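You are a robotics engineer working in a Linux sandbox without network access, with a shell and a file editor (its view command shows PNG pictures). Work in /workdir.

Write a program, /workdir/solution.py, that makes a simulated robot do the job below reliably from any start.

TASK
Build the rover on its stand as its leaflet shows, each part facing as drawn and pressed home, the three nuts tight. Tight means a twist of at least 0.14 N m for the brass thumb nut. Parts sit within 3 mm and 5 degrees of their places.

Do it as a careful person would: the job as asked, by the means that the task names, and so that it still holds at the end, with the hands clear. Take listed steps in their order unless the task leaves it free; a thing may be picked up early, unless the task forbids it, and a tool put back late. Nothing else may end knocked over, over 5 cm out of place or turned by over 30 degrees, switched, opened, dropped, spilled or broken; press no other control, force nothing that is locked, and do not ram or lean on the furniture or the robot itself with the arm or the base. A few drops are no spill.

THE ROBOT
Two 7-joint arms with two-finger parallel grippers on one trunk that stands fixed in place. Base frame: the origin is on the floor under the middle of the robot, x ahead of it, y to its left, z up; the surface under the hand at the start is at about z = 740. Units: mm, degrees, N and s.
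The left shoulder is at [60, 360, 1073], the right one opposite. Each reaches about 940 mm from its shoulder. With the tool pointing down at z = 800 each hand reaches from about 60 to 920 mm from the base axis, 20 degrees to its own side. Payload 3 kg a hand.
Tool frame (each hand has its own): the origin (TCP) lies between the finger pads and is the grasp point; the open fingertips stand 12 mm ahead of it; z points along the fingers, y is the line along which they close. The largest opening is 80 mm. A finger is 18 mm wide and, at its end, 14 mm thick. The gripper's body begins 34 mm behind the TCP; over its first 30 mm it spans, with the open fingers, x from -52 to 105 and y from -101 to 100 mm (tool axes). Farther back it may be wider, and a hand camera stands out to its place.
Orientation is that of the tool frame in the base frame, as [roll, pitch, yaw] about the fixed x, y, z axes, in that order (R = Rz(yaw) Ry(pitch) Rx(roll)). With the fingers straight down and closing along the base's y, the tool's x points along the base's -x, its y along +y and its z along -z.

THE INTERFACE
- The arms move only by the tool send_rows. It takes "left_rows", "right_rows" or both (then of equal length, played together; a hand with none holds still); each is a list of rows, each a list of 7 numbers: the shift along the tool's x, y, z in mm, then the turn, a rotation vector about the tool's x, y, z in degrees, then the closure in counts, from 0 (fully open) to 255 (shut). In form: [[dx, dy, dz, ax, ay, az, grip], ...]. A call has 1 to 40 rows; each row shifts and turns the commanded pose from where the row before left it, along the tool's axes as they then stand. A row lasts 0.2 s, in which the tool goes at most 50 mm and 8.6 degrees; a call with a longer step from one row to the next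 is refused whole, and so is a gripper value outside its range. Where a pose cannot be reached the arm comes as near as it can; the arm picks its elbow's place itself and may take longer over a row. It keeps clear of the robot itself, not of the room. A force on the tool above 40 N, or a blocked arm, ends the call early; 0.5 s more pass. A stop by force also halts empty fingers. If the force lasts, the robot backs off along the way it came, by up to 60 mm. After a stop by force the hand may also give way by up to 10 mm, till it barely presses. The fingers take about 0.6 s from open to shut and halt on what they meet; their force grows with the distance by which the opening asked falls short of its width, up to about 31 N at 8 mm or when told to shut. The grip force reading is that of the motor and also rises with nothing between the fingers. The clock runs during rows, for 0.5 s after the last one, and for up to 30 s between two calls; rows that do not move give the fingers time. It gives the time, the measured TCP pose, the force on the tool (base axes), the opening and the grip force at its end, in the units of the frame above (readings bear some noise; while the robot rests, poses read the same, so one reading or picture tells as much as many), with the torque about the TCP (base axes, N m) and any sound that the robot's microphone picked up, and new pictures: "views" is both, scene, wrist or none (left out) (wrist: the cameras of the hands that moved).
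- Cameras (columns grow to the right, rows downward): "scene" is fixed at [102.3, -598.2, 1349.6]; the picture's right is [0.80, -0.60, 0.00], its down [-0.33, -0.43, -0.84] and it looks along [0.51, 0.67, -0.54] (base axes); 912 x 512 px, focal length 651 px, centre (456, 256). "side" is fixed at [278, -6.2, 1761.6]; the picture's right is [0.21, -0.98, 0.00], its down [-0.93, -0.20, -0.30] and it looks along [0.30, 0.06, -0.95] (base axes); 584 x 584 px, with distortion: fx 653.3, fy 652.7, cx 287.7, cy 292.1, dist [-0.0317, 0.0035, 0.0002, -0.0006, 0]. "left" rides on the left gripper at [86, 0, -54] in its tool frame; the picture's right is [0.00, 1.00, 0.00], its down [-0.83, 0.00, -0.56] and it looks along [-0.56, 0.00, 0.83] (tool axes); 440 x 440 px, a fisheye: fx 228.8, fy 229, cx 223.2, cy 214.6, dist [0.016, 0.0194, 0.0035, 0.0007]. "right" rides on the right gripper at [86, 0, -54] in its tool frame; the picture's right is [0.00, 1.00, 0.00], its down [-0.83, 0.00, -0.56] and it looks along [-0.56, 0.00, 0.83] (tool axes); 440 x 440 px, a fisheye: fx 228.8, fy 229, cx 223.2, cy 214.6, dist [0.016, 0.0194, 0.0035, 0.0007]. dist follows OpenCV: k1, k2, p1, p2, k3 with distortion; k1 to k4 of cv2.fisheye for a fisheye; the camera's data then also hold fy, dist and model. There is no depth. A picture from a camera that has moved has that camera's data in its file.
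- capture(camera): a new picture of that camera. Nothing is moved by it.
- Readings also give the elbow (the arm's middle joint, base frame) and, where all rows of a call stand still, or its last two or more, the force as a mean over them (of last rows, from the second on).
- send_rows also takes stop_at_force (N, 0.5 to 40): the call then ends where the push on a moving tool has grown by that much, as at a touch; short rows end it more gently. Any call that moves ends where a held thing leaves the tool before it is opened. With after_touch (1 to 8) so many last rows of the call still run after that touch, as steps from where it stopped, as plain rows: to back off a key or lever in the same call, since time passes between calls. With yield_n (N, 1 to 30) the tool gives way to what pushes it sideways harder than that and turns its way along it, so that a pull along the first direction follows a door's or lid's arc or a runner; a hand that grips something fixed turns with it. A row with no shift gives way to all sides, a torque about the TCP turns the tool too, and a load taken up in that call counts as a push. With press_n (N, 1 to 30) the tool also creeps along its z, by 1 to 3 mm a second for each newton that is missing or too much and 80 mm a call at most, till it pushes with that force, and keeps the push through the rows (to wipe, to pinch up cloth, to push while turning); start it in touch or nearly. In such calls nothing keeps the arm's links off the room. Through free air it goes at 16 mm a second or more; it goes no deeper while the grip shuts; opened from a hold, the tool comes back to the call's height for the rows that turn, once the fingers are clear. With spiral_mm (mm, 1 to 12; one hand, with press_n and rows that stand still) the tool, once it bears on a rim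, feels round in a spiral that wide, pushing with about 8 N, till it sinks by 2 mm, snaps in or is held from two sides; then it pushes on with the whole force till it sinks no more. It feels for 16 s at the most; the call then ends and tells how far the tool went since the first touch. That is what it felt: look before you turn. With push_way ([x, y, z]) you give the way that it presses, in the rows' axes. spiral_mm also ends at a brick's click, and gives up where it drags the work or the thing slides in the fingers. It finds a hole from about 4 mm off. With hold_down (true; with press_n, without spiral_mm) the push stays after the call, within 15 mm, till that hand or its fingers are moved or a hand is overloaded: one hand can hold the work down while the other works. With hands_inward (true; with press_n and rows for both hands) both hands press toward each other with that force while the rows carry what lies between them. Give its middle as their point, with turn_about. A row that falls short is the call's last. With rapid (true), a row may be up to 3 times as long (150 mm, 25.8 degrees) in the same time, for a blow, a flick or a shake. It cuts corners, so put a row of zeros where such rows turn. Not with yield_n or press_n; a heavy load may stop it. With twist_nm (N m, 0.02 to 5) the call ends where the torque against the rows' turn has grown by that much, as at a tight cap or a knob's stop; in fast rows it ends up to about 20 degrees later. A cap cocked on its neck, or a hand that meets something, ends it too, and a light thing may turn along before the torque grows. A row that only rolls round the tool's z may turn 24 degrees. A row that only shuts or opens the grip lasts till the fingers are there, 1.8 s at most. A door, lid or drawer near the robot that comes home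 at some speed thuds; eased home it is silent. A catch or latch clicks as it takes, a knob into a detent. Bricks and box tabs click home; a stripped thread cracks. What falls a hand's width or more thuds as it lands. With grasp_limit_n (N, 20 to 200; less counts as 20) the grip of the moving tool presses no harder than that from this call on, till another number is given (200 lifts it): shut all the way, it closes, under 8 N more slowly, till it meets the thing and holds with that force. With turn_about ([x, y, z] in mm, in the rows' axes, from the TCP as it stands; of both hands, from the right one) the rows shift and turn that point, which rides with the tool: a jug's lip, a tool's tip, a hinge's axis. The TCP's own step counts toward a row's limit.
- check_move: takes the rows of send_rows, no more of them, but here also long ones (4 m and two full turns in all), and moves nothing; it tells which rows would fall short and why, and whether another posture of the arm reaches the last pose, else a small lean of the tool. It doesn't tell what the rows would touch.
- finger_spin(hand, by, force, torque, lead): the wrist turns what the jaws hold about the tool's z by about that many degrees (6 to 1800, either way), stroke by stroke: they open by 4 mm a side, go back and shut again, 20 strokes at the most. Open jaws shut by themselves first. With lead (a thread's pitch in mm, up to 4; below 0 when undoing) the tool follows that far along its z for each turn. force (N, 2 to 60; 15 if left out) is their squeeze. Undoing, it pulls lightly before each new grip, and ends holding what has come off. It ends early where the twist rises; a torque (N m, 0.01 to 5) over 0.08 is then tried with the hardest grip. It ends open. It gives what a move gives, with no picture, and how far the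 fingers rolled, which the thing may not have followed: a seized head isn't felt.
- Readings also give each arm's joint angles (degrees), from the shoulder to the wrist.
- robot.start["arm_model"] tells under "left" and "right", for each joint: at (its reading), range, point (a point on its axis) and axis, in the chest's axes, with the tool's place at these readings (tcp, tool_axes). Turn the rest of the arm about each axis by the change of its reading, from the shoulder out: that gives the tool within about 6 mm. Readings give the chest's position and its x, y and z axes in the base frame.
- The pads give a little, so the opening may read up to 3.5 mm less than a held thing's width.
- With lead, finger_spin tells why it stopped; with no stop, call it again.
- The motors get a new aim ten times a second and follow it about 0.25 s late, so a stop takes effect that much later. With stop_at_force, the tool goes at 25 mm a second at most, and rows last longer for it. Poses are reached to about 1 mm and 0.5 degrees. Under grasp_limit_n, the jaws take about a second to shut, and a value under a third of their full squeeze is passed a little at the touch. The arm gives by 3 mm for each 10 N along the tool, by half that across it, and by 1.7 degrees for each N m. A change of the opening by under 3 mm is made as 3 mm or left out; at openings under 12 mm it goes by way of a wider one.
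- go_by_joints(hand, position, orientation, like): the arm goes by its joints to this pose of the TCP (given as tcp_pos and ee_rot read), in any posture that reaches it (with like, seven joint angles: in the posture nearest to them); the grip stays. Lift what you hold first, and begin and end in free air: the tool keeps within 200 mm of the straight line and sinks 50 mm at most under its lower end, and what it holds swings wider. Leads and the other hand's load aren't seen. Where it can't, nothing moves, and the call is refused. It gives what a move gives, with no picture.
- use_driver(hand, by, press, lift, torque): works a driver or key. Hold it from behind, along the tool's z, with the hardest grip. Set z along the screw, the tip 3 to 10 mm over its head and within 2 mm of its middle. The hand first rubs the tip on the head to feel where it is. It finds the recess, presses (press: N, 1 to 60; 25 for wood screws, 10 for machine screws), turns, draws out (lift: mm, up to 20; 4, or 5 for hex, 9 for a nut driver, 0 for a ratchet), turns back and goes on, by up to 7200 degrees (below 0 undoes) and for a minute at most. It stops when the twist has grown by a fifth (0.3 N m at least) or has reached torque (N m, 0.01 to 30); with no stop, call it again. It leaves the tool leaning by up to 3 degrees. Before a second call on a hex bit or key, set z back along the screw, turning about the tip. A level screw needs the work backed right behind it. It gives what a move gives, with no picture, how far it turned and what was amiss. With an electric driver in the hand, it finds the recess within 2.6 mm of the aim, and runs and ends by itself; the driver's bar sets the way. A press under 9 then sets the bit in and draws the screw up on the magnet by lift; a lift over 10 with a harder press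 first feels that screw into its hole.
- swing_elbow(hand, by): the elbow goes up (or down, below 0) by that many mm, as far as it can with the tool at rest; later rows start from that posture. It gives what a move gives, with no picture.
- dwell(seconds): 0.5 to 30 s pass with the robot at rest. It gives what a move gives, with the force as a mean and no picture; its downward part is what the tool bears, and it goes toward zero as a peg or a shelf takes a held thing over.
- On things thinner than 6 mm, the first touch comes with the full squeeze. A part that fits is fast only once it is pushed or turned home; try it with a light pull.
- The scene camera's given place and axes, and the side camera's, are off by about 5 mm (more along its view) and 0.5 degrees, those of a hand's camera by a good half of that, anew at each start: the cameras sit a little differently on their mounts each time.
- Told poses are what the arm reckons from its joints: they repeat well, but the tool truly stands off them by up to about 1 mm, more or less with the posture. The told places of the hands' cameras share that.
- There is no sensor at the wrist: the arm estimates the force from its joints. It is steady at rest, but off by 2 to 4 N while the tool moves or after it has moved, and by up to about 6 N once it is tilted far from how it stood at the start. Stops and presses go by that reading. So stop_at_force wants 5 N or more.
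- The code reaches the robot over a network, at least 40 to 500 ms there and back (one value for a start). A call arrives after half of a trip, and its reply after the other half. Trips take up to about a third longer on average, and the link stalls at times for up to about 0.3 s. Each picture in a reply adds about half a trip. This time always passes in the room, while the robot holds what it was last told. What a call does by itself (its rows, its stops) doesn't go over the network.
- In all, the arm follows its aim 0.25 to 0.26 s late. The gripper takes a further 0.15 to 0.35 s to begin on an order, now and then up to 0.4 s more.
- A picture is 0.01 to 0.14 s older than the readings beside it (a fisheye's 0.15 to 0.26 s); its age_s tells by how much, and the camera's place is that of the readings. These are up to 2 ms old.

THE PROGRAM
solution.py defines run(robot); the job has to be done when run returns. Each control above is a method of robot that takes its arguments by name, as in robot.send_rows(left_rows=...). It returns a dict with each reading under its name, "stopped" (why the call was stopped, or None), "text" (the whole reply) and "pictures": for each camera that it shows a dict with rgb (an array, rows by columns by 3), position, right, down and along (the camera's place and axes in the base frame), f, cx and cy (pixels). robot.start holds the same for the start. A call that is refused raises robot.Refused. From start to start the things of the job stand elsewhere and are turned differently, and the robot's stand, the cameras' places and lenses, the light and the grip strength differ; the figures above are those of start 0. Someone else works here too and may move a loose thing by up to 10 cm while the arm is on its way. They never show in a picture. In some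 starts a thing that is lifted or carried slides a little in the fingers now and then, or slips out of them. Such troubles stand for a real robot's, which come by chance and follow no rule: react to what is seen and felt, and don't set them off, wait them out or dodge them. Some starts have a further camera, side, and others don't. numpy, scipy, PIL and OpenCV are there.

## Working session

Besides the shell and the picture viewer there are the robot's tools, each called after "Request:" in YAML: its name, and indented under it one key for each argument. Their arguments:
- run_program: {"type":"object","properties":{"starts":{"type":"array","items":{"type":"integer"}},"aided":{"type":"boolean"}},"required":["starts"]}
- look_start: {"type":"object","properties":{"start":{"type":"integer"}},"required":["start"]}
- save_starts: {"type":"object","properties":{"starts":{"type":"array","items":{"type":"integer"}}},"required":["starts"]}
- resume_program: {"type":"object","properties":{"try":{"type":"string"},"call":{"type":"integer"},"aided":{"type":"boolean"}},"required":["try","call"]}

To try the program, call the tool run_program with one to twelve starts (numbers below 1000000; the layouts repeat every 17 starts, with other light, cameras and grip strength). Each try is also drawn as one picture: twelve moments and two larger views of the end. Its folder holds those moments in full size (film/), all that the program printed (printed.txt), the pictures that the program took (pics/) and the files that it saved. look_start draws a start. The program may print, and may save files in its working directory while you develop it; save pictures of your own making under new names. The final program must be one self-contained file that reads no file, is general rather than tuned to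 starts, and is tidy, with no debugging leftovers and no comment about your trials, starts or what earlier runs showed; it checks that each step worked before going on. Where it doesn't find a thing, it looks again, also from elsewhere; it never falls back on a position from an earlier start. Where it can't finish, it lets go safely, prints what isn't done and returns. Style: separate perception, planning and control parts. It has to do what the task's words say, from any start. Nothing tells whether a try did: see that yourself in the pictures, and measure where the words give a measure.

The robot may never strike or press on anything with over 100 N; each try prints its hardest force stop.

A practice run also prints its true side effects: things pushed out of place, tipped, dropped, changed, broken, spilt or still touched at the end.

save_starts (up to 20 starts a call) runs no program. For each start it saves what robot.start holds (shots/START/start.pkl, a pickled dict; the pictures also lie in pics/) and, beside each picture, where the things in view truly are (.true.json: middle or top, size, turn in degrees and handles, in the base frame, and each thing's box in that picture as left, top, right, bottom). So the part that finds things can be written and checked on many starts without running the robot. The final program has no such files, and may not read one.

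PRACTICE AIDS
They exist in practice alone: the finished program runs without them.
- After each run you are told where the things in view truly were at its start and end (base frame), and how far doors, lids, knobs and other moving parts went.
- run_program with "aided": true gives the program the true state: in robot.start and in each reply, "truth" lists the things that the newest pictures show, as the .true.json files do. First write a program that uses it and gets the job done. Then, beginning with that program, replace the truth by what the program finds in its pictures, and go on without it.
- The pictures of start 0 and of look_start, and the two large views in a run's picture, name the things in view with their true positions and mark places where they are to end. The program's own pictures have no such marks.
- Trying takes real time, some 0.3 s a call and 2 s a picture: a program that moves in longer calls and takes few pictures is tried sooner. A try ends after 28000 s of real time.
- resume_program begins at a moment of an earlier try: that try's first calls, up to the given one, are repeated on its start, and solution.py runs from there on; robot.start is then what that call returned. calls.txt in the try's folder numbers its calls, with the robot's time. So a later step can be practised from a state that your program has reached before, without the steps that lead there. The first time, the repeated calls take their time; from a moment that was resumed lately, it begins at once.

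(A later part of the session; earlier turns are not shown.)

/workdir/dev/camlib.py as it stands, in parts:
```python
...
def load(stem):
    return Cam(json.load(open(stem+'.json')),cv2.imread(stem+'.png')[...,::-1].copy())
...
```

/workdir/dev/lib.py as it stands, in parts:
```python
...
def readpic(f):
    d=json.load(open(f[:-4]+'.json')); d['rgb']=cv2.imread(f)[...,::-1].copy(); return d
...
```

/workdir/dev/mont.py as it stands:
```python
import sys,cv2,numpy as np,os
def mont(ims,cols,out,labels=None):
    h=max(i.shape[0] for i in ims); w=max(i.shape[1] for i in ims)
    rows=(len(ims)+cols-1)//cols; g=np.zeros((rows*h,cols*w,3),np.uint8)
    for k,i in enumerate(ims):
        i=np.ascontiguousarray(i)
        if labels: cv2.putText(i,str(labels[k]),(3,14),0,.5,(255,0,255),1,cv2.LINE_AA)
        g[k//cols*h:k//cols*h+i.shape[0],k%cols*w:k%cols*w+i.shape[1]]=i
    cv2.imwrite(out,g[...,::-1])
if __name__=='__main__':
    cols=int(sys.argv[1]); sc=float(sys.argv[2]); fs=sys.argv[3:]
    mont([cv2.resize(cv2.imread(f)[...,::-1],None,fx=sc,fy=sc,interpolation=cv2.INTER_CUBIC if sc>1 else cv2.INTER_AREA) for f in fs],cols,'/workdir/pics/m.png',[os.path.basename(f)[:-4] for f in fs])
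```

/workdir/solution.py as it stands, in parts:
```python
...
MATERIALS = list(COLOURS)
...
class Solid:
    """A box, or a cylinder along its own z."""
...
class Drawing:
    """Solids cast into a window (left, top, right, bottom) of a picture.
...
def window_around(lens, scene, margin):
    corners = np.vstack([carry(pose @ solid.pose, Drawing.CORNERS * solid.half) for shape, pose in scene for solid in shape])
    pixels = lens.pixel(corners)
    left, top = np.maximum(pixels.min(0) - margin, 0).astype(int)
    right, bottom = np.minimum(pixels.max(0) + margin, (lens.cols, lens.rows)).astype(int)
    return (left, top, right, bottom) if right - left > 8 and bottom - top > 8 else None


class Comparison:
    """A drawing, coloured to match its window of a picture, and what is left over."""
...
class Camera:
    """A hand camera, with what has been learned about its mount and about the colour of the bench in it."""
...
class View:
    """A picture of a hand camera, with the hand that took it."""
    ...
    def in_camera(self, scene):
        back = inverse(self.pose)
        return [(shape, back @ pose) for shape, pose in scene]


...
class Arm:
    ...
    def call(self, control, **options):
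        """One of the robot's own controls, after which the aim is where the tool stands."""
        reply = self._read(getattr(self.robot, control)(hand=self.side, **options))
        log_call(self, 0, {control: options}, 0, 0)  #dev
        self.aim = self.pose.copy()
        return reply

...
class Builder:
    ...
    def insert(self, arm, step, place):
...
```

```bash
cd /workdir && grep -v '\]    \.' runs/010_start7/log.txt | grep -v '  pic ' | cut -c1-190 | sed -n 2,110p
```

```text
[7 t=8] chassis [(np.float64(0.86), array([729.6, -68.9, 770. ]))]
[44 t=53] chassis [729.5 -69.5 770.   -0.    0.    0. ] stand [729.2 -69.5 770.    0.    0.    0.1] [array([-0.7,  0.4,  0.8, -0. ,  0. , -0.1]), array([ 0.8, -1.6, -1.4, -0. , -0.2, -0. ])]
[44 t=53] stock deck [(0.89, [798.0, 139.0], -94)]
[44 t=53] stock bumper [(0.96, [747.0, -181.0], -89)]
[44 t=53] stock yellow motor [(0.89, [594.0, 236.0], -168), (0.47, [873.0, 238.0], 177), (0.46, [871.0, -230.0], 136)]
[44 t=53] stock blue motor [(0.88, [548.0, -221.0], 2)]
[44 t=53] stock wheel [(0.91, [656.0, 95.0], -180), (0.91, [655.0, -234.0], 0)]
[44 t=53] stock battery [(0.96, [593.0, 103.0], -15), (0.95, [526.0, 54.0], -26)]
[44 t=53] stock sensor [(0.86, [619.0, -180.0], 106)]
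[44 t=53] stock radio [(0.83, [906.0, -327.0], 7)]
[44 t=53] stock driver [(0.86, [859.0, -157.0], -113)]
[44 t=53] stock nut [(0.97, [742.0, -239.0], -5), (0.97, [853.0, -215.0], -2), (0.95, [639.0, -366.0], -18), (0.65, [851.0, 240.0], -13), (0.65, [779.0, 240.0], -10)]
[44 t=53] stock sleeve [(0.78, [817.0, -249.0], -3), (0.74, [572.0, -307.0], -16), (0.66, [660.0, 245.0], 3), (0.63, [470.0, -304.0], -3), (0.34, [472.0, -243.0], -4)]
[44 t=53] early relay driver 6.33
[44 t=53] take driver [ 859.5 -156.6  740. ] right cost 6.3 tilt 30 skew 15 width 38.2 pick 1.7 open 54 place 0.0 [ 674.   20.   34. -132.] [605.  69.   7.   9.]
[48 t=86] confirm driver 0.86 [-0.9 -1.4  1. ]
[51 t=91] confirm driver 0.71 [ 0.4 -0.  -1.3]
[61 t=108] confirm driver 0.87 [-0.5  5.8 15.4]
[61 t=108] ===== front battery
[64 t=116] take battery [526.2  54.1 740. ] left cost 2.3 tilt 0 skew 0 width 14.0 pick 1.2 open 30 place 0.2 [503.  32.   1. -84.] [678.  54.   0. -56.]
[69 t=125] confirm battery 0.00 [-6.4  7.   1.1]
[69 t=125] SETBACK the part isn't where it was
[72 t=136] take battery [593.1 103.  740. ] right cost 7.1 tilt 0 skew 0 width 14.0 pick 5.9 open 20 place 0.2 [608.  32.  19. -17.] [610.  42.   0. -65.]
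[77 t=145] confirm battery 0.95 [-0.5  1.1 -0. ]
[80 t=149] confirm battery 0.87 [-0.2 -0.4 -0.2]
[83 t=151] in hand battery 0.91 [-0.2  1.1 -0.2 -0.1 -0.5 -0. ]
[89 t=157]   rover [-0.5  0.8  0.1  0.   0.1  0.2]
[89 t=157] in hand battery 0.94 [-0.1 -0.2 -0.1  0.1  0.1 -0.6]
[89 t=157]   slide [-0.1 -0.2 -0.1  0.1  0.1 -0.6] score 0.94 0.91 width 12.60 12.60
[94 t=164]   felt front battery 4.16
[95 t=166]   pressed front battery -2.84 True
[99 t=171] seat front battery 0.96 [-2.6 -1.2  1.9 -2.3 -8.   1.6] rover [-3.2  1.8  0.1  0.1  0.1 -1.1]
[99 t=171] DONE front battery True True
[99 t=171] ===== rear battery
[111 t=191] stock battery [(0.95, [568.0, 20.0], 44)]
[114 t=200] take battery [568.3  19.7 740. ] right cost 4.1 tilt 0 skew 0 width 14.0 pick 2.4 open 30 place 1.2 [ 537.   22.    2. -100.] [637.  46.   0. -65.]
[119 t=209] confirm battery 0.94 [0.  1.9 0.1]
[122 t=213] confirm battery 0.76 [-0.2 -0.2  0.1]
[125 t=216] in hand battery 0.78 [-0.1  0.4 -0.   0.1 -0.5 -0.3]
[131 t=222]   rover [-2.8  0.4  0.   0.2  0.1 -0.6]
[131 t=222] in hand battery 0.94 [0.1 0.6 0.8 0.1 2.9 0.7]
[131 t=222]   slide [-0.2  0.6  0.8  0.1  2.9  0.7] score 0.94 0.78 width 12.60 12.60
[135 t=227]   felt rear battery 12.12
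[136 t=237]   spiral rear battery 5.45 lateral [ 1.7 -2.1  5.5]
[137 t=240]   pressed rear battery -0.25 True
[141 t=244] seat rear battery 0.96 [-0.6  0.5  0.4  0.   6.7  1.4] rover [ 2.  -0.2  0.1  0.1  0.4  0.6]
[141 t=244] DONE rear battery True True
[141 t=244] ===== bumper
[141 t=244] take bumper [ 746.6 -181.2  740. ] right cost 0.3 tilt 0 skew 0 width 55.6 pick 0.1 open 72 place 0.2 [630.  42.   0. -77.] [ 583.   38.    0. -153.]
[146 t=249] confirm bumper 0.92 [-0.9 -0.1  0.1]
[149 t=253] confirm bumper 0.90 [-0.5 -0.2 -0.1]
[152 t=256] in hand bumper 0.90 [-0.   0.5  0.4  0.1 -5.   0. ]
[158 t=264]   rover [-1.2 -2.2  0.2  0.1  0.1  0.6]
[158 t=264] in hand bumper 0.69 [-0.  -0.6 -0.3 -0.4  4.  -0.5]
[158 t=264]   slide [-0.5 -0.7 -0.3 -0.4  4.  -0.5] score 0.69 0.90 width 55.20 55.20
[158 t=264]   replanned hold 0.23 0.22
[163 t=271]   felt bumper 7.69
[164 t=280]   spiral bumper 8.00 lateral [-2.1  0.5  8. ]
[167 t=282]   rover [ 0.1  0.5  0.1  0.  -0.4  0.5]
[167 t=282] in hand bumper 0.70 [ 0.  -0.3 -0.3 -0.2  0.8  0.2]
[167 t=282]   slide [-0.1 -0.3 -0.3 -0.2  0.8  0.2] score 0.70 0.90 width 55.20 55.20
[172 t=288]   felt bumper 11.82
[173 t=294]   spiral bumper 6.86 lateral [-1.8 -0.4  6.9]
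[176 t=296]   rover [-0.7  0.   0.1  0.1 -0.3  0.3]
[176 t=296] in hand bumper 0.70 [-0.1 -0.5 -0.5 -0.4 -0.3 -0.1]
[176 t=296]   slide [-0.1 -0.6 -0.5 -0.4 -0.3 -0.1] score 0.70 0.90 width 55.20 55.20
[179 t=300]   felt bumper 10.51
[180 t=308]   spiral bumper 6.55 lateral [ 1.4 -1.   6.5]
[181 t=310] SETBACK the part doesn't go in
[189 t=324] confirm bumper 0.92 [ 0.6 -1.5 -0.5]
[189 t=324] take bumper [ 768.4 -307.5  740. ] right cost 0.3 tilt 0 skew 0 width 55.6 pick 0.0 open 72 place 0.2 [630.  42.   0.   5.] [ 580.   38.    0. -154.]
[192 t=326] confirm bumper 0.93 [-0.3 -0.1 -0. ]
[195 t=330] confirm bumper 0.93 [ 0.  -0.2  0.2]
[198 t=333] in hand bumper 0.94 [-0.1  0.5 -0.2 -0.  -2.8 -0.2]
[204 t=343]   rover [-0.2 -0.2  0.2  0.1 -0.2  0.3]
[204 t=343] in hand bumper 0.67 [-0.4 -1.  -0.2 -0.2 -1.6 -0.2]
[204 t=343]   slide [-0.2 -1.1 -0.2 -0.2 -1.6 -0.2] score 0.67 0.94 width 55.20 55.20
[204 t=343] SETBACK the part sits badly in the fingers
[212 t=357] confirm bumper 0.93 [-0.6 -0.5  0.1]
[212 t=357] take bumper [ 769.1 -308.2  740. ] right cost 0.3 tilt 0 skew 0 width 55.6 pick 0.0 open 72 place 0.2 [631.  42.   0. -41.] [ 580.   38.    0. -155.]
[215 t=358] confirm bumper 0.94 [ 0.1 -0.   0.1]
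[218 t=363] confirm bumper 0.84 [ 0.  -0.1  0.1]
[221 t=366] in hand bumper 0.84 [-0.1  0.3  0.1  0.  -7.5  0.6]
[227 t=375]   rover [-0.2  0.   0.2  0.1 -0.2  0. ]
[227 t=375] in hand bumper 0.70 [-0.2 -0.7 -1.2 -0.7  8.6 -0.6]
[227 t=375]   slide [-1.2 -0.8 -1.1 -0.7  8.6 -0.6] score 0.70 0.84 width 55.20 55.20
[227 t=375]   replanned hold 0.23 0.22
[232 t=381]   felt bumper 11.80
[233 t=388]   spiral bumper 11.88 lateral [ 1.3 -0.9 11.9]
[236 t=390]   rover [ 0.   0.1  0.2  0.1  0.  -0. ]
[236 t=390] in hand bumper 0.72 [-0.2 -0.1  0.1 -0.6 -6.9 -0.2]
[236 t=390]   slide [ 0.6 -0.2  0.1 -0.6 -6.9 -0.2] score 0.72 0.84 width 55.20 55.20
[236 t=390]   replanned hold 0.23 0.23
[241 t=396]   felt bumper 12.45
[242 t=402]   spiral bumper 7.51 lateral [3.1 1.4 7.5]
[245 t=404]   rover [-0.   0.   0.2  0.1 -0.2 -0.6]
[245 t=404] in hand bumper 0.68 [-0.1 -0.3 -0.6  0.   3.6 -0.9]
[245 t=404]   slide [-0.5 -0.3 -0.6  0.   3.6 -0.9] score 0.68 0.84 width 55.20 55.20
[245 t=404]   replanned hold 0.23 0.23
[250 t=410]   felt bumper 9.21
[251 t=421]   spiral bumper 4.15 lateral [ 4.5 -0.6  4.2]
[252 t=422] SETBACK the part doesn't go in
[260 t=436] confirm bumper 0.95 [-7.3 -8.7  5.3]
[260 t=436] take bumper [ 776.3 -300.3  740. ] right cost 0.3 tilt 0 skew 0 width 55.6 pick 0.0 open 72 place 0.2 [638.  43.   0.  -1.] [ 580.   38.    0. -154.]
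[263 t=439] confirm bumper 0.93 [0.3 0.2 0. ]
[266 t=443] confirm bumper 0.95 [-0.2 -0.  -0. ]
[269 t=446] in hand bumper 0.93 [-0.   0.2  0.2 -0.2 -3.3  0.3]
[275 t=456]   rover [-1.9 -0.   0.3  0.1 -0.2  0.6]
[275 t=456] in hand bumper 0.70 [-0.1 -0.4 -1.4 -0.2  4.5 -0.1]
```

```bash
cd /workdir && awk -F'[[ ]' '$2>=88 && $2<=100' runs/010_start7/log.txt | cut -c1-260; echo; awk -F'[[ ]' '$2>=57 && $2<=67' runs/010_start0/log.txt | cut -c1-260; echo;  awk -F'[[ ]' '$2>=77 && $2<=85' runs/010_start4/log.txt | cut -c1-260; sed -n 90,100p runs/010_start7/calls.txt | cut -c1-400; ls runs/010_start7/pics | head -5
```

```text
[88 t=157]    . r n=1  [689.1 -69.7 815.4] yaw=-90 err=0.6/0.1 w=12.6 F [-1.5 -0.1  1. ] T [-0.09, -0.31, 0.07] q [ 10  46  18  92 -18  45 -55] 
[89 t=157]   rover [-0.5  0.8  0.1  0.   0.1  0.2]
[89 t=157] in hand battery 0.94 [-0.1 -0.2 -0.1  0.1  0.1 -0.6]
[89 t=157]     pic 22 hand
[89 t=157]   slide [-0.1 -0.2 -0.1  0.1  0.1 -0.6] score 0.94 0.91 width 12.60 12.60
[90 t=159]    . r n=1  [688.1 -69.4 815.2] yaw=-90 err=1.1/0.2 w=12.6 F [-1.5  0.2  0.6] T [-0.08, -0.23, -0.05] q [ 10  46  18  92 -18  45 -55] 
[91 t=160]    . r n=2  [688.9 -69.4 803.4] yaw=-90 err=0.6/0.2 w=12.6 F [-1.8 -0.1  0.4] T [-0.03, -0.35, -0.09] q [ 10  47  18  91 -18  44 -55] 
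[92 t=161]    . r n=2  [689.  -68.1 804.3] yaw=-90 err=1.0/0.2 w=12.6 F [-2.5 -0.3  0.8] T [0.0, -0.4, -0.04] q [ 10  47  18  91 -18  44 -55] 
[93 t=162]    . r n=2  [688.7 -69.3 803.2] yaw=-90 err=0.7/0.2 w=12.6 F [-3.   0.2  1.1] T [-0.07, -0.41, 0.04] q [ 10  47  18  91 -18  44 -55] 
[94 t=164]    . r n=6 {'stop_at_force': 7} [689.6 -69.5 794.3] yaw=-90 err=5.9/0.2 w=12.6 F [-1.1 -0.1  0.4] T [-0.06, -0.37, 0.25] q [ 10  48  17  91 -19  44 -55] stopped in row 6 (right hand): the force on the tool changed by as much as was asked; the comman
[94 t=164]   felt front battery 4.16
[95 t=166]    . r n=10 {'press_n': 25} [690.4 -68.7 787.3] yaw=-90 err=7.1/0.5 w=12.6 F [-10.4  -4.9  25.2] T [0.09, -0.2, 0.18] q [ 10  49  17  90 -19  43 -55]  heard: snap
[95 t=166]   pressed front battery -2.84 True
[96 t=169]    . r n=2  [693.5 -69.7 788.1] yaw=-90 err=3.4/0.4 w=23.2 F [ 7.3  0.8 -2.1] T [-0.06, -0.39, 0.09] q [ 10  49  17  90 -19  42 -55] 
[97 t=170]    . r n=5  [688.7 -69.7 834.1] yaw=-90 err=13.3/0.5 w=24.6 F [-2.1 -0.6 -0.7] T [0.22, -0.47, -0.06] q [  9  44  19  92 -18  47 -55] 
[98 t=171]    . r n=1  [688.7 -69.4 833.9] yaw=-90 err=0.4/0.0 w=24.6 F [-1.9 -0.4 -0.3] T [0.14, -0.5, 0.04] q [  9  44  19  92 -18  47 -55] 
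[99 t=171] seat front battery 0.96 [-2.6 -1.2  1.9 -2.3 -8.   1.6] rover [-3.2  1.8  0.1  0.1  0.1 -1.1]
[99 t=171]     pic 23 seat
[99 t=171] DONE front battery True True
[99 t=171] ===== rear battery
[100 t=174]    . r n=9  [ 689.3  -68.6 1089.7] yaw=-90 err=1.3/0.1 w=24.6 F [-1.7  0.2 -0.3] T [-0.02, -0.41, 0.0] q [  7  28  23  79 -11  75 -60] 

[57 t=90]   rover [0.2 0.4 0.1 0.  0.1 0.1]
[57 t=90] in hand battery 0.94 [ 0.2 -0.2  0.1  0.1  0.2  0.5]
[57 t=90]     pic 17 hand
[57 t=90]   slide [ 0.2 -0.2  0.1  0.1  0.2  0.5] score 0.94 0.91 width 12.60 12.60
[58 t=92]    . r n=1  [640.7  28.4 814.9] yaw=-90 err=1.0/0.3 w=12.6 F [-0.5  0.1  0.4] T [0.15, -0.13, -0.31] q [ 18  47  18  90 -19  46 -46] 
[59 t=93]    . r n=2  [641.   29.1 803.3] yaw=-90 err=0.3/0.1 w=12.6 F [0.1 1.5 0.1] T [-0.03, 0.05, -0.08] q [ 19  48  18  89 -19  45 -46] 
[60 t=94]    . r n=6 {'stop_at_force': 7} [641.1  29.6 794.5] yaw=-90 err=6.3/0.2 w=12.6 F [ 0.   1.9 -0.9] T [0.15, -0.28, 0.04] q [ 19  49  18  89 -19  45 -46] stopped in row 5 (right hand): the force on the tool changed by as much as was asked; the commande
[60 t=94]   felt front battery 4.50
[61 t=98]    . r n=3 {'press_n': 14, 'spiral_mm': 3.5} [640.2  29.6 789.6] yaw=-90 err=5.0/0.4 w=12.6 F [-3.   0.3  1.6] T [-0.09, -0.29, -0.07] q [ 19  50  18  89 -20  44 -45] stopped in row 3 (right hand): it sank and bears again, or is held from two sides; 
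[61 t=98]   spiral front battery -0.39 lateral [-0.7  0.4 -0.4]
[62 t=101]    . r n=10 {'press_n': 25} [640.7  30.5 787.5] yaw=-90 err=2.3/0.3 w=12.6 F [-11.3  -6.5  24.5] T [-0.14, -0.09, 0.01] q [ 19  50  18  89 -20  43 -45] 
[62 t=101]   pressed front battery -2.49 True
[63 t=103]    . r n=2  [643.7  29.8 788.3] yaw=-90 err=3.2/0.5 w=23.5 F [ 6.4  0.6 -2. ] T [0.07, -0.29, -0.22] q [ 19  50  17  89 -20  43 -45] 
[64 t=105]    . r n=5  [640.4  30.  834.1] yaw=-90 err=13.4/0.2 w=24.6 F [-0.9  2.1 -0.8] T [-0.06, -0.05, -0.23] q [ 18  45  19  91 -18  47 -46] 
[65 t=106]    . r n=1  [640.5  30.1 834.1] yaw=-90 err=0.1/0.0 w=24.6 F [-1.1  2.2 -0.7] T [-0.07, -0.07, -0.23] q [ 18  45  19  90 -18  47 -46] 
[66 t=106] seat front battery 0.96 [-0.6 -0.1  1.7  0.4 -9.1  1.3] rover [-3.4  1.5  0.   0.1  0.5 -0.9]
[66 t=106]     pic 18 seat
[66 t=106] DONE front battery True True
[66 t=106] ===== rear battery
[67 t=109]    . r n=9  [ 641.6   30.  1090.7] yaw=-90 err=1.4/0.1 w=24.6 F [ 0.5  0.9 -1. ] T [0.04, -0.03, -0.09] q [ 16  29  24  78 -12  75 -50] 

[77 t=122]    . l n=1  [ 639.4 -120.2  815.1] yaw=90 err=0.2/0.3 w=12.2 F [ 0.  -1.8 -1. ] T [-0.03, -0.18, -0.15] q [ 40  55  -1  71   1  53 -51] 
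[78 t=123]    . l n=2  [ 639.5 -120.5  803.9] yaw=90 err=0.4/0.3 w=12.2 F [-1.4 -1.8  0.6] T [0.1, -0.24, -0.15] q [ 40  57  -1  71   1  53 -51] 
[79 t=124]    . l n=2  [ 639.9 -120.2  803.5] yaw=90 err=0.3/0.2 w=12.2 F [-0.8 -1.8 -0.8] T [0.03, -0.18, 0.01] q [ 41  57  -1  71   1  53 -51] 
[80 t=126]    . l n=6 {'stop_at_force': 7} [ 640.2 -120.2  794.3] yaw=90 err=6.3/0.2 w=12.2 F [-0.6  0.  -0.5] T [-0.24, -0.18, -0.01] q [ 40  58  -1  70   1  52 -51] stopped in row 6 (left hand): the force on the tool changed by as much as was asked; the comm
[80 t=126]   felt front battery 4.26
[81 t=128]    . l n=10 {'press_n': 25} [ 641.  -120.9  788.8] yaw=90 err=5.6/0.4 w=12.6 F [-9.3  7.6 24.5] T [-0.02, -0.04, -0.08] q [ 40  59  -1  70   1  52 -51]  heard: snap
[81 t=128]   pressed front battery -1.24 True
[82 t=131]    . l n=2  [ 641.  -120.7  789. ] yaw=90 err=0.3/0.1 w=24.5 F [-0.6 -0.2  0.5] T [-0.08, -0.18, -0.02] q [ 40  58  -1  70   1  51 -51] 
[83 t=132]    . l n=5  [ 640.  -120.5  833.4] yaw=90 err=15.4/0.5 w=24.5 F [ 0.3  0.1 -1.6] T [-0.3, -0.06, -0.07] q [ 40  54  -1  71   0  55 -50] 
[84 t=133]    . l n=1  [ 640.  -120.7  834.2] yaw=90 err=0.8/0.1 w=24.5 F [-1.   0.  -1.7] T [-0.17, -0.09, -0.16] q [ 40  54  -1  71   0  55 -50] 
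[85 t=133] seat front battery 0.95 [ 0.3  1.  -0.1  2.6  0.8 -0.4] rover [ 0.3 -0.1  0.  -0.   0.   0.1]
[85 t=133]     pic 22 seat
[85 t=133] DONE front battery True True
[85 t=133] ===== rear battery
90 158.7 s send_rows
91 159.7 s send_rows
92 160.8 s send_rows
93 161.8 s send_rows
94 163.7 s send_rows
95 166.3 s send_rows
96 168.6 s send_rows
97 170.2 s send_rows
98 171.0 s send_rows
99 171.1 s capture
100 174.4 s send_rows
000_left.json
000_left.png
000_right.json
000_right.png
000_scene.json
```

```bash
cd /workdir && awk -F'[[ ]' '$2>=618 && $2<=642' runs/010_start4/log.txt | cut -c1-200; echo; awk -F'[[ ]' '$2>=238 && $2<=242' runs/010_start0/log.txt | cut -c1-260; awk -F'[[ ]' '$2>=255 && $2<=258' runs/010_start0/log.txt | cut -c1-260; cat dev/lib.py | head -40; ls runs/010_start4/pics | sed -n 7,12p
```

```text
[618 t=984]    . r n=1  [ 655.8 -160.   821.5] yaw=121 err=0.6/0.2 w=27.5 F [-0.5  0.6  2. ] T [0.21, 0.01, 0.09] q [ 28  35 -10 109   9  37  72] 
[619 t=987]    . r n=11  [ 656.  -159.9  821.6] yaw=10 err=0.4/0.2 w=27.5 F [-0.3 -1.2  1.2] T [0.36, 0.28, -0.06] q [ -16   42   37  107  -36   43 -149] 
[620 t=988]    . r n=2  [ 655.8 -159.6  821.6] yaw=10 err=0.4/0.2 w=27.5 F [-0.1 -0.5  0.9] T [0.31, 0.31, -0.08] q [ -16   42   37  107  -36   43 -149] 
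[621 t=989]    . r n=1  [ 656.3 -160.6  821.6] yaw=10 err=1.1/0.2 w=20.4 F [-0.4 -3.3  1.2] T [0.36, 0.16, -0.08] q [ -16   42   37  107  -36   43 -149] 
[622 t=990]    . r n=1  [ 656.3 -160.6  821.6] yaw=10 err=1.3/0.2 w=20.4 F [-1.2 -4.4  3.2] T [0.37, 0.18, -0.06] q [ -16   42   37  107  -36   43 -149] 
[623 t=993]    . r n=11  [ 656.4 -160.5  820.9] yaw=120 err=1.0/0.1 w=20.4 F [ 0.3 -2.6  1.7] T [0.19, 0.15, -0.03] q [ 28  35 -10 109   9  37  72] 
[624 t=994]    . r n=1  [ 656.  -159.8  820.8] yaw=120 err=0.3/0.1 w=27.2 F [-0.8 -0.7  1.4] T [0.31, -0.03, -0.06] q [ 28  35 -10 109   9  37  72] 
[625 t=997]    . r n=11  [ 656.2 -159.   820.5] yaw=10 err=0.7/0.5 w=27.2 F [-0.2 -0.8  2.1] T [0.4, -0.08, -0.17] q [ -16   42   37  107  -36   43 -149] 
[626 t=998]    . r n=2  [ 656.3 -159.4  820.3] yaw=10 err=0.5/0.2 w=27.2 F [-0.2 -0.1  1.6] T [0.32, -0.04, -0.11] q [ -16   42   36  107  -36   43 -149] 
[627 t=1000]    . r n=1  [ 656.5 -160.5  820.3] yaw=10 err=1.1/0.3 w=20.4 F [ 0.4 -3.1  1.8] T [0.33, 0.04, -0.09] q [ -16   42   36  107  -36   43 -149] 
[628 t=1000]    . r n=1  [ 656.5 -160.5  820.3] yaw=10 err=1.1/0.3 w=20.4 F [ 0.8 -3.   1.9] T [0.34, 0.04, -0.08] q [ -16   42   36  107  -36   43 -149] 
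[629 t=1003]    . r n=11  [ 656.3 -160.3  819.9] yaw=120 err=0.8/0.2 w=20.4 F [-1.3 -2.4  1.7] T [0.38, -0.06, -0.12] q [ 28  35 -10 109  10  37  72] 
[630 t=1005]    . r n=1  [ 656.4 -159.8  820.1] yaw=120 err=0.4/0.2 w=27.2 F [-0.5  0.2  1.6] T [0.44, -0.03, -0.14] q [ 28  35 -10 109  10  37  72] 
[631 t=1008]    . r n=11  [ 656.2 -159.3  820.1] yaw=11 err=0.3/0.6 w=27.5 F [-2.7  1.6  3.9] T [0.15, -0.05, -0.15] q [ -16   42   37  107  -36   43 -149] 
[632 t=1009]    . r n=2  [ 656.2 -159.5  820. ] yaw=10 err=0.1/0.1 w=27.5 F [-2.9  1.4  3.4] T [0.16, -0.12, -0.13] q [ -16   42   37  107  -36   43 -149] 
[633 t=1010]    . r n=1  [ 656.6 -160.5  820.2] yaw=10 err=1.1/0.1 w=20.4 F [ 0.7 -2.5  2.5] T [0.19, -0.11, -0.06] q [ -16   42   37  107  -36   43 -149] 
[634 t=1011]    . r n=1  [ 656.6 -160.5  820.2] yaw=10 err=1.2/0.1 w=20.4 F [ 0.7 -2.4  2.6] T [0.18, -0.11, -0.07] q [ -16   42   37  107  -36   43 -149] 
[635 t=1014]    . r n=11  [ 655.8 -160.1  819.8] yaw=121 err=0.7/0.6 w=20.4 F [-2.2 -3.2  2.9] T [0.27, -0.07, 0.12] q [ 28  35 -10 109   9  37  72] 
[636 t=1015]    . r n=1  [ 656.2 -159.4  819.7] yaw=120 err=0.2/0.1 w=27.2 F [-0.8 -1.5  0.5] T [0.38, -0.14, -0.09] q [ 28  35 -10 109   9  37  72] 
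[637 t=1018]    . r n=11  [ 656.4 -158.8  820.5] yaw=-25 err=1.2/35.4 w=27.2 F [-0.2 -0.2  1.4] T [0.18, 0.02, -0.23] q [ -10   40   30  108  -30   41 -117] stopped in row 11 (right hand): the force o
[638 t=1020]    . r n=6  [ 656.2 -159.6  820. ] yaw=10 err=0.2/0.3 w=27.2 F [ 0.1 -0.1  1.9] T [0.27, 0.31, -0.14] q [ -16   42   36  107  -36   43 -149] 
[639 t=1021]    . r n=1  [ 656.3 -160.4  819.7] yaw=10 err=0.8/0.4 w=20.4 F [ 0.3 -2.8  1.7] T [0.3, 0.18, -0.14] q [ -16   42   36  107  -36   43 -149] 
[640 t=1022]    . r n=1  [ 656.3 -160.4  819.7] yaw=10 err=0.9/0.4 w=20.4 F [ 0.6 -2.7  1.7] T [0.3, 0.2, -0.13] q [ -16   42   36  107  -36   43 -149] 
[641 t=1025]    . r n=11  [ 655.8 -159.9  819.8] yaw=120 err=0.6/0.2 w=20.4 F [-0.8 -1.1  1. ] T [0.05, -0.15, 0.03] q [ 28  35 -10 109   9  37  72] 
[642 t=1026]    . r n=1  [ 656.  -159.9  819.8] yaw=120 err=0.5/0.2 w=27.2 F [-0.9  0.3  1.4] T [0.09, -0.01, -0.11] q [ 28  35 -10 109   9  37  72] 
[642 t=1026]   twists [-0.02, -0.02, -0.02, 0.04, 0.05, -0.01, 0.03, 0.02, 0.21, 0.14]

[238 t=351]    . r n=1  [549.7 171.6 828.1] yaw=-109 err=2.5/0.3 w=29.7 F [-0.1  0.8 -1.1] T [0.09, -0.12, -0.07] q [ 27  49  24  88 -23  43 -12] 
[239 t=351] confirm sleeve 0.81 [ 0.  -0.3 -4.4]
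[239 t=351]     pic 52 confirm
[240 t=354]    . r n=12 {'stop_at_force': 7} [549.9 171.1 768.1] yaw=-114 err=2.5/0.2 w=29.7 F [-0.6  1.   0.3] T [-0.05, -0.34, -0.18] q [ 30  55  21  86 -24  38  -7] 
[241 t=356]    . r n=5  [549.9 170.9 828.8] yaw=-114 err=3.1/0.2 w=29.7 F [1.3 0.1 0.4] T [0.23, -0.11, -0.14] q [ 28  48  23  88 -22  42  -8] 
[242 t=357]    . r n=1  [549.6 171.3 828. ] yaw=-114 err=2.3/0.2 w=29.7 F [ 0.6  0.  -0.3] T [0.27, -0.17, -0.13] q [ 28  48  23  88 -22  42  -7] 
[255 t=366] confirm sleeve 0.85 [-0.1  0.  -0.2]
[255 t=366]     pic 56 confirm
[256 t=369]    . r n=13 {'stop_at_force': 7} [549.3 171.3 768.4] yaw=-128 err=2.7/0.3 w=29.7 F [ 0.   0.2 -0.4] T [-0.09, 0.0, 0.01] q [ 33  54  17  86 -21  37   8] 
[257 t=371]    . r n=5  [549.1 171.1 827.5] yaw=-128 err=1.8/0.1 w=29.7 F [ 0.9 -1.  -0.9] T [0.26, -0.06, 0.04] q [ 31  48  20  89 -21  41   8] 
[258 t=371]    . r n=1  [549.  171.2 828. ] yaw=-128 err=2.2/0.1 w=29.7 F [ 0.9 -0.5 -0.5] T [0.22, -0.1, 0.0] q [ 31  48  20  89 -21  41   8] 
import sys,glob,pickle,time,re,json,copy
sys.path.insert(0,'/workdir/dev')
for f in sorted(glob.glob('/workdir/src/[a-h]_*.py')): exec(compile(open(f).read(),f,'exec'))
from mont import mont
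np.set_printoptions(suppress=True,linewidth=200,precision=2)
def load7(run):
    L=pickle.load(open(f'/workdir/runs/{run}/log.pkl','rb')); cams={}
    V={}
    for e in L:
        if e['side'] not in cams: cams[e['side']]=Camera(e['pic'])
        v=View(cams[e['side']],e['pic'],e['pose'],e['width']); v.side=e['side']; V[e['label']]=v
    return V,cams
def pair(v,scene,focus=None,size=390):
    sc=v.in_camera(list(scene)+[v.fingers]); win=window_around(v.lens,v.in_camera(focus) if focus else sc[:1],12)
    cp=Comparison(v,Drawing(v.lens,sc,win,2),0); k=size/max(cp.seen.shape[:2])
    return [cv2.resize((im*140/v.bench[1]).clip(0,255).astype(np.uint8),None,fx=k,fy=k,interpolation=cv2.INTER_CUBIC) for im in (cp.seen,cp.drawn*(.4+.6*cp.weight[...,None]))]
LAY=pickle.load(open('/workdir/dev/layouts.pkl','rb'))
KIND={'controller deck':'deck','spacer sleeve':'sleeve','yellow gear motor':'yellow motor','blue gear motor':'blue motor','rover wheel':'wheel','battery':'battery','brass thumb nut':'nut','driver module':'driver','radio module':'radio','range sensor':'sensor'}
R8=[2,4,7,8,9,12,13,14,22]
def truth(start):
    L=LAY[start%17]; w=[t['centre'] for t in L if t['name']=='rover wheel']; C=shift(w[0][0]+75,np.mean([a[1] for a in w]),770); out=[]
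    for t in L:
        k=KIND.get(t['name'])
        if k: out.append((k,shift(*t['centre'][:2],771 if k=='wheel' else 740)@turn(z=t['yaw']+(180 if k=='wheel' else 90))))
    return C,out
def readpic(f):
    d=json.load(open(f[:-4]+'.json')); d['rgb']=cv2.imread(f)[...,::-1].copy(); return d
def load8(start):
    run=f'/workdir/runs/008_start{start}'; L=pickle.load(open(run+'/log.pkl','rb'))
    fs=[f for f in sorted(glob.glob(run+'/pics/*.png')) if '000_' not in f]; cams={}; V=[]
    for e,f in zip(L,fs):
        d=readpic(f)
        if e['side'] not in cams: cams[e['side']]=Camera(d)
        v=View(cams[e['side']],d,e['pose'],e['width']); v.side=e['side']; v.label=e['label']; V.append(v)
    return V,cams
def cal8(st):
    V,cams=load8(st); C,S,m=pickle.load(open('/workdir/dev/cal8.pkl','rb'))[st]
    for s in cams: cams[s].mount=m[s]
    return V,C,S
000_side.json
000_side.png
004_left.json
004_left.png
008_left.json
008_left.png
```

```bash
cd /workdir && cat dev/mont.py; cat > dev/vw.py <<'EOF'
"""python3 dev/vw.py RUN call[,call..] [full]: seen | drawn for kept views"""
import sys
sys.path.insert(0,'/workdir/dev')
from lib import *
def records(run):
    f=open(f'/workdir/runs/{run}/views.pkl','rb'); out=[]
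    while True:
        try: out.append(pickle.load(f))
        except EOFError: return out
_cams={}
def view_of(run,r):
    d=readpic(f"/workdir/runs/{run}/pics/{r['call']:03d}_{r['side']}.png")
    cam=_cams.setdefault((run,r['side']),None) or Camera(d); _cams[(run,r['side'])]=cam
    cam.mount=r['mount']; cam.bench=r['bench']
    v=View(cam,d,r['tool'],r['width'])
    scene=[([Solid(MATERIALS[m],p,h,ro) for m,p,h,ro in shape],pose) for shape,pose in r['scene']]
    return v,scene
if __name__=='__main__':
    tiles=[]
    args=sys.argv[1:]; margin=25
    if args[-1].startswith('m'): margin=int(args.pop()[1:])
    for run,calls in zip(args[::2],args[1::2]):
        R=records(run)
        for c in map(int,calls.split(',')):
            r=[r for r in R if r['call']==c][0]
            v,scene=view_of(run,r)
            sc=v.in_camera(list(scene)+[v.fingers]); win=window_around(v.lens,sc[:1],margin)
            cp=Comparison(v,Drawing(v.lens,sc,win,2),0); k=390/max(cp.seen.shape[:2])
            for im in (cp.seen,cp.drawn*(.4+.6*cp.weight[...,None])):
                t=np.zeros((390,390,3),np.uint8); im=cv2.resize((im*140/v.bench[1]).clip(0,255).astype(np.uint8),None,fx=k,fy=k,interpolation=cv2.INTER_CUBIC)[:390,:390]
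                t[:im.shape[0],:im.shape[1]]=im; cv2.putText(t,f"{run[4:]} {c} {r['label']}",(4,14),0,.45,(255,255,0),1); tiles.append(t)
    while len(tiles)%4: tiles.append(np.zeros((390,390,3),np.uint8))
    cv2.imwrite('/workdir/pics/m.png',np.vstack([np.hstack(tiles[i:i+4]) for i in range(0,len(tiles),4)])[...,::-1])
EOF
python3 dev/vw.py 010_start0 106,112,123 010_start4 134,140,677; grep -l twist_nm runs/*/solution.py; grep -h -i 'twist' runs/009*/printed.txt runs/009*/log.txt 2>/dev/null | cut -c1-250 | head -30
```

```text
import sys,cv2,numpy as np,os
def mont(ims,cols,out,labels=None):
    h=max(i.shape[0] for i in ims); w=max(i.shape[1] for i in ims)
    rows=(len(ims)+cols-1)//cols; g=np.zeros((rows*h,cols*w,3),np.uint8)
    for k,i in enumerate(ims):
        i=np.ascontiguousarray(i)
        if labels: cv2.putText(i,str(labels[k]),(3,14),0,.5,(255,0,255),1,cv2.LINE_AA)
        g[k//cols*h:k//cols*h+i.shape[0],k%cols*w:k%cols*w+i.shape[1]]=i
    cv2.imwrite(out,g[...,::-1])
if __name__=='__main__':
    cols=int(sys.argv[1]); sc=float(sys.argv[2]); fs=sys.argv[3:]
    mont([cv2.resize(cv2.imread(f)[...,::-1],None,fx=sc,fy=sc,interpolation=cv2.INTER_CUBIC if sc>1 else cv2.INTER_AREA) for f in fs],cols,'/workdir/pics/m.png',[os.path.basename(f)[:-4] for f in fs])
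runs/008_start0/solution.py
runs/008_start12/solution.py
runs/008_start13/solution.py
runs/008_start14/solution.py
runs/008_start17/solution.py
runs/008_start2/solution.py
runs/008_start22/solution.py
runs/008_start34/solution.py
runs/008_start4/solution.py
runs/008_start7/solution.py
runs/008_start8/solution.py
runs/008_start9/solution.pyTraceback (most recent call last):
  File "/workdir/dev/vw.py", line 26, in <module>
    v,scene=view_of(run,r)
            ~~~~~~~^^^^^^^
  File "/workdir/dev/vw.py", line 12, in view_of
    d=readpic(f"/workdir/runs/{run}/pics/{r['call']:03d}_{r['side']}.png")
  File "/workdir/dev/lib.py", line 27, in readpic
    d=json.load(open(f[:-4]+'.json')); d['rgb']=cv2.imread(f)[...,::-1].copy(); return d
                ~~~~^^^^^^^^^^^^^^^^
FileNotFoundError: [Errno 2] No such file or directory: '/workdir/runs/010_start0/pics/106_left.json'
```

View /workdir/pics/m.png

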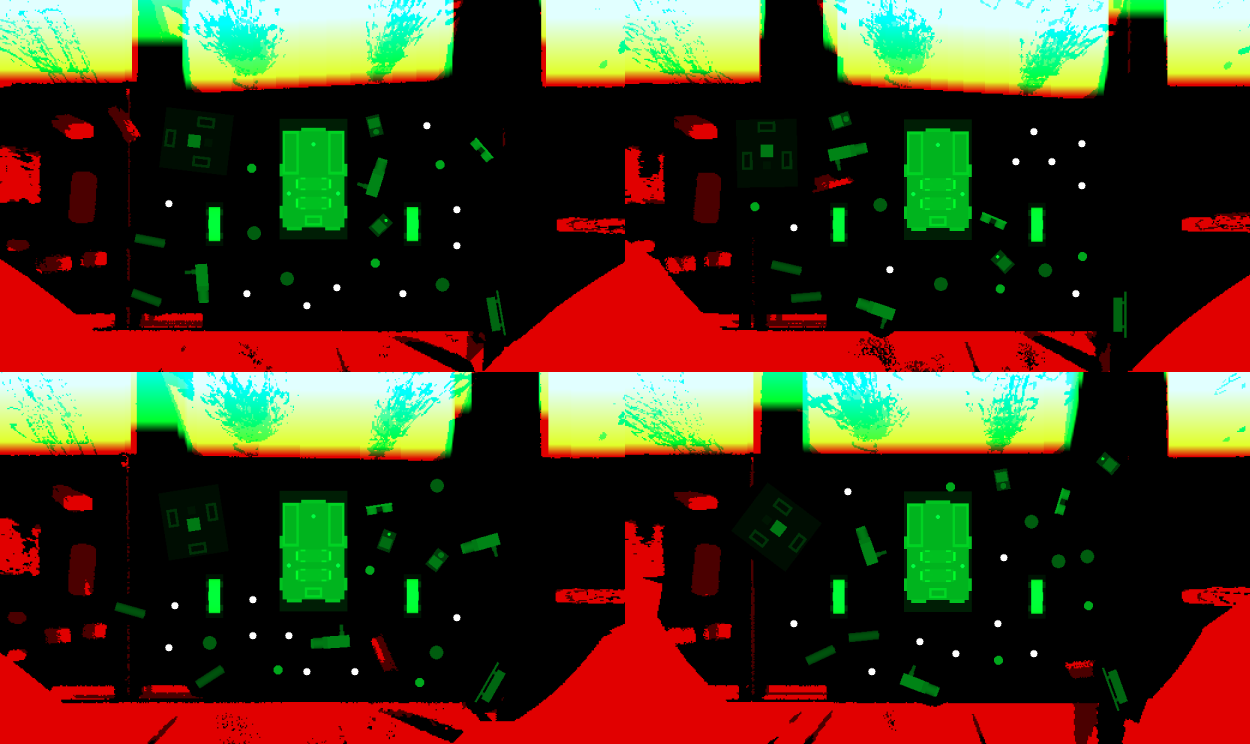

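```bash
cd /workdir && ls runs/010_start0/pics | grep png | tr '\n' ' ' | cut -c1-900; echo; grep -c . runs/010_start0/calls.txt; grep capture runs/010_start0/calls.txt | awk '{printf $1" "}' | cut -c1-500; echo; grep -n 'twist_nm' runs/008_start0/solution.py | head
```

```text
000_left.png 000_right.png 000_scene.png 000_side.png 005_left.png 008_left.png 012_left.png 015_left.png 019_left.png 022_left.png 026_left.png 031_right.png 034_right.png 038_right.png 041_right.png 045_right.png 048_right.png 053_right.png 057_right.png 060_right.png 067_right.png 078_right.png 089_left.png 092_left.png 096_left.png 103_left.png 114_left.png 119_left.png 122_left.png 126_left.png 133_left.png 145_left.png 149_left.png 152_left.png 155_left.png 163_left.png 167_left.png 172_left.png 175_left.png 185_left.png 189_left.png 192_left.png 196_left.png 201_left.png 205_left.png 210_left.png 213_left.png 216_left.png 223_left.png 233_left.png 238_left.png 241_left.png 244_left.png 250_left.png 263_left.png 272_right.png 276_right.png 280_right.png 284_right.png 288_right.png 293_right.png 297_right.png 301_right.png 304_right.png 308_right.png 312_right.png 

281
4 7 10 13 16 19 22 26 29 32 35 38 41 45 48 51 57 66 74 77 80 86 96 100 103 106 112 123 126 129 132 139 143 147 150 159 163 166 169 174 178 182 185 188 194 204 208 211 214 220 231 239 243 247 251 255 259 263 267 270 274 278 

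67:            ok=a.move(*[at(-span*i/n,z+(z1-z)*i/n-(1.5 if k==0 else 0)) for i in range(1,n+1)],swing=sw+.1,twist_nm=.25); z=z1; say(a,f'stroke {k}',place)
```

```bash
cd /workdir && python3 - <<'EOF'
s=open('dev/vw.py').read()
s=s.replace('''    d=readpic(f"/workdir/runs/{run}/pics/{r['call']:03d}_{r['side']}.png")''','''    fs=sorted((f for f in glob.glob(f'/workdir/runs/{run}/pics/*.png') if '/000_' not in f),key=lambda f:int(f.split('/')[-1].split('_')[0]))
    d=readpic(fs[r['pic']-1])''')
open('dev/vw.py','w').write(s)
EOF
python3 dev/vw.py 010_start0 106,112,123 010_start4 134,140,677
```

```text
(no output)
```

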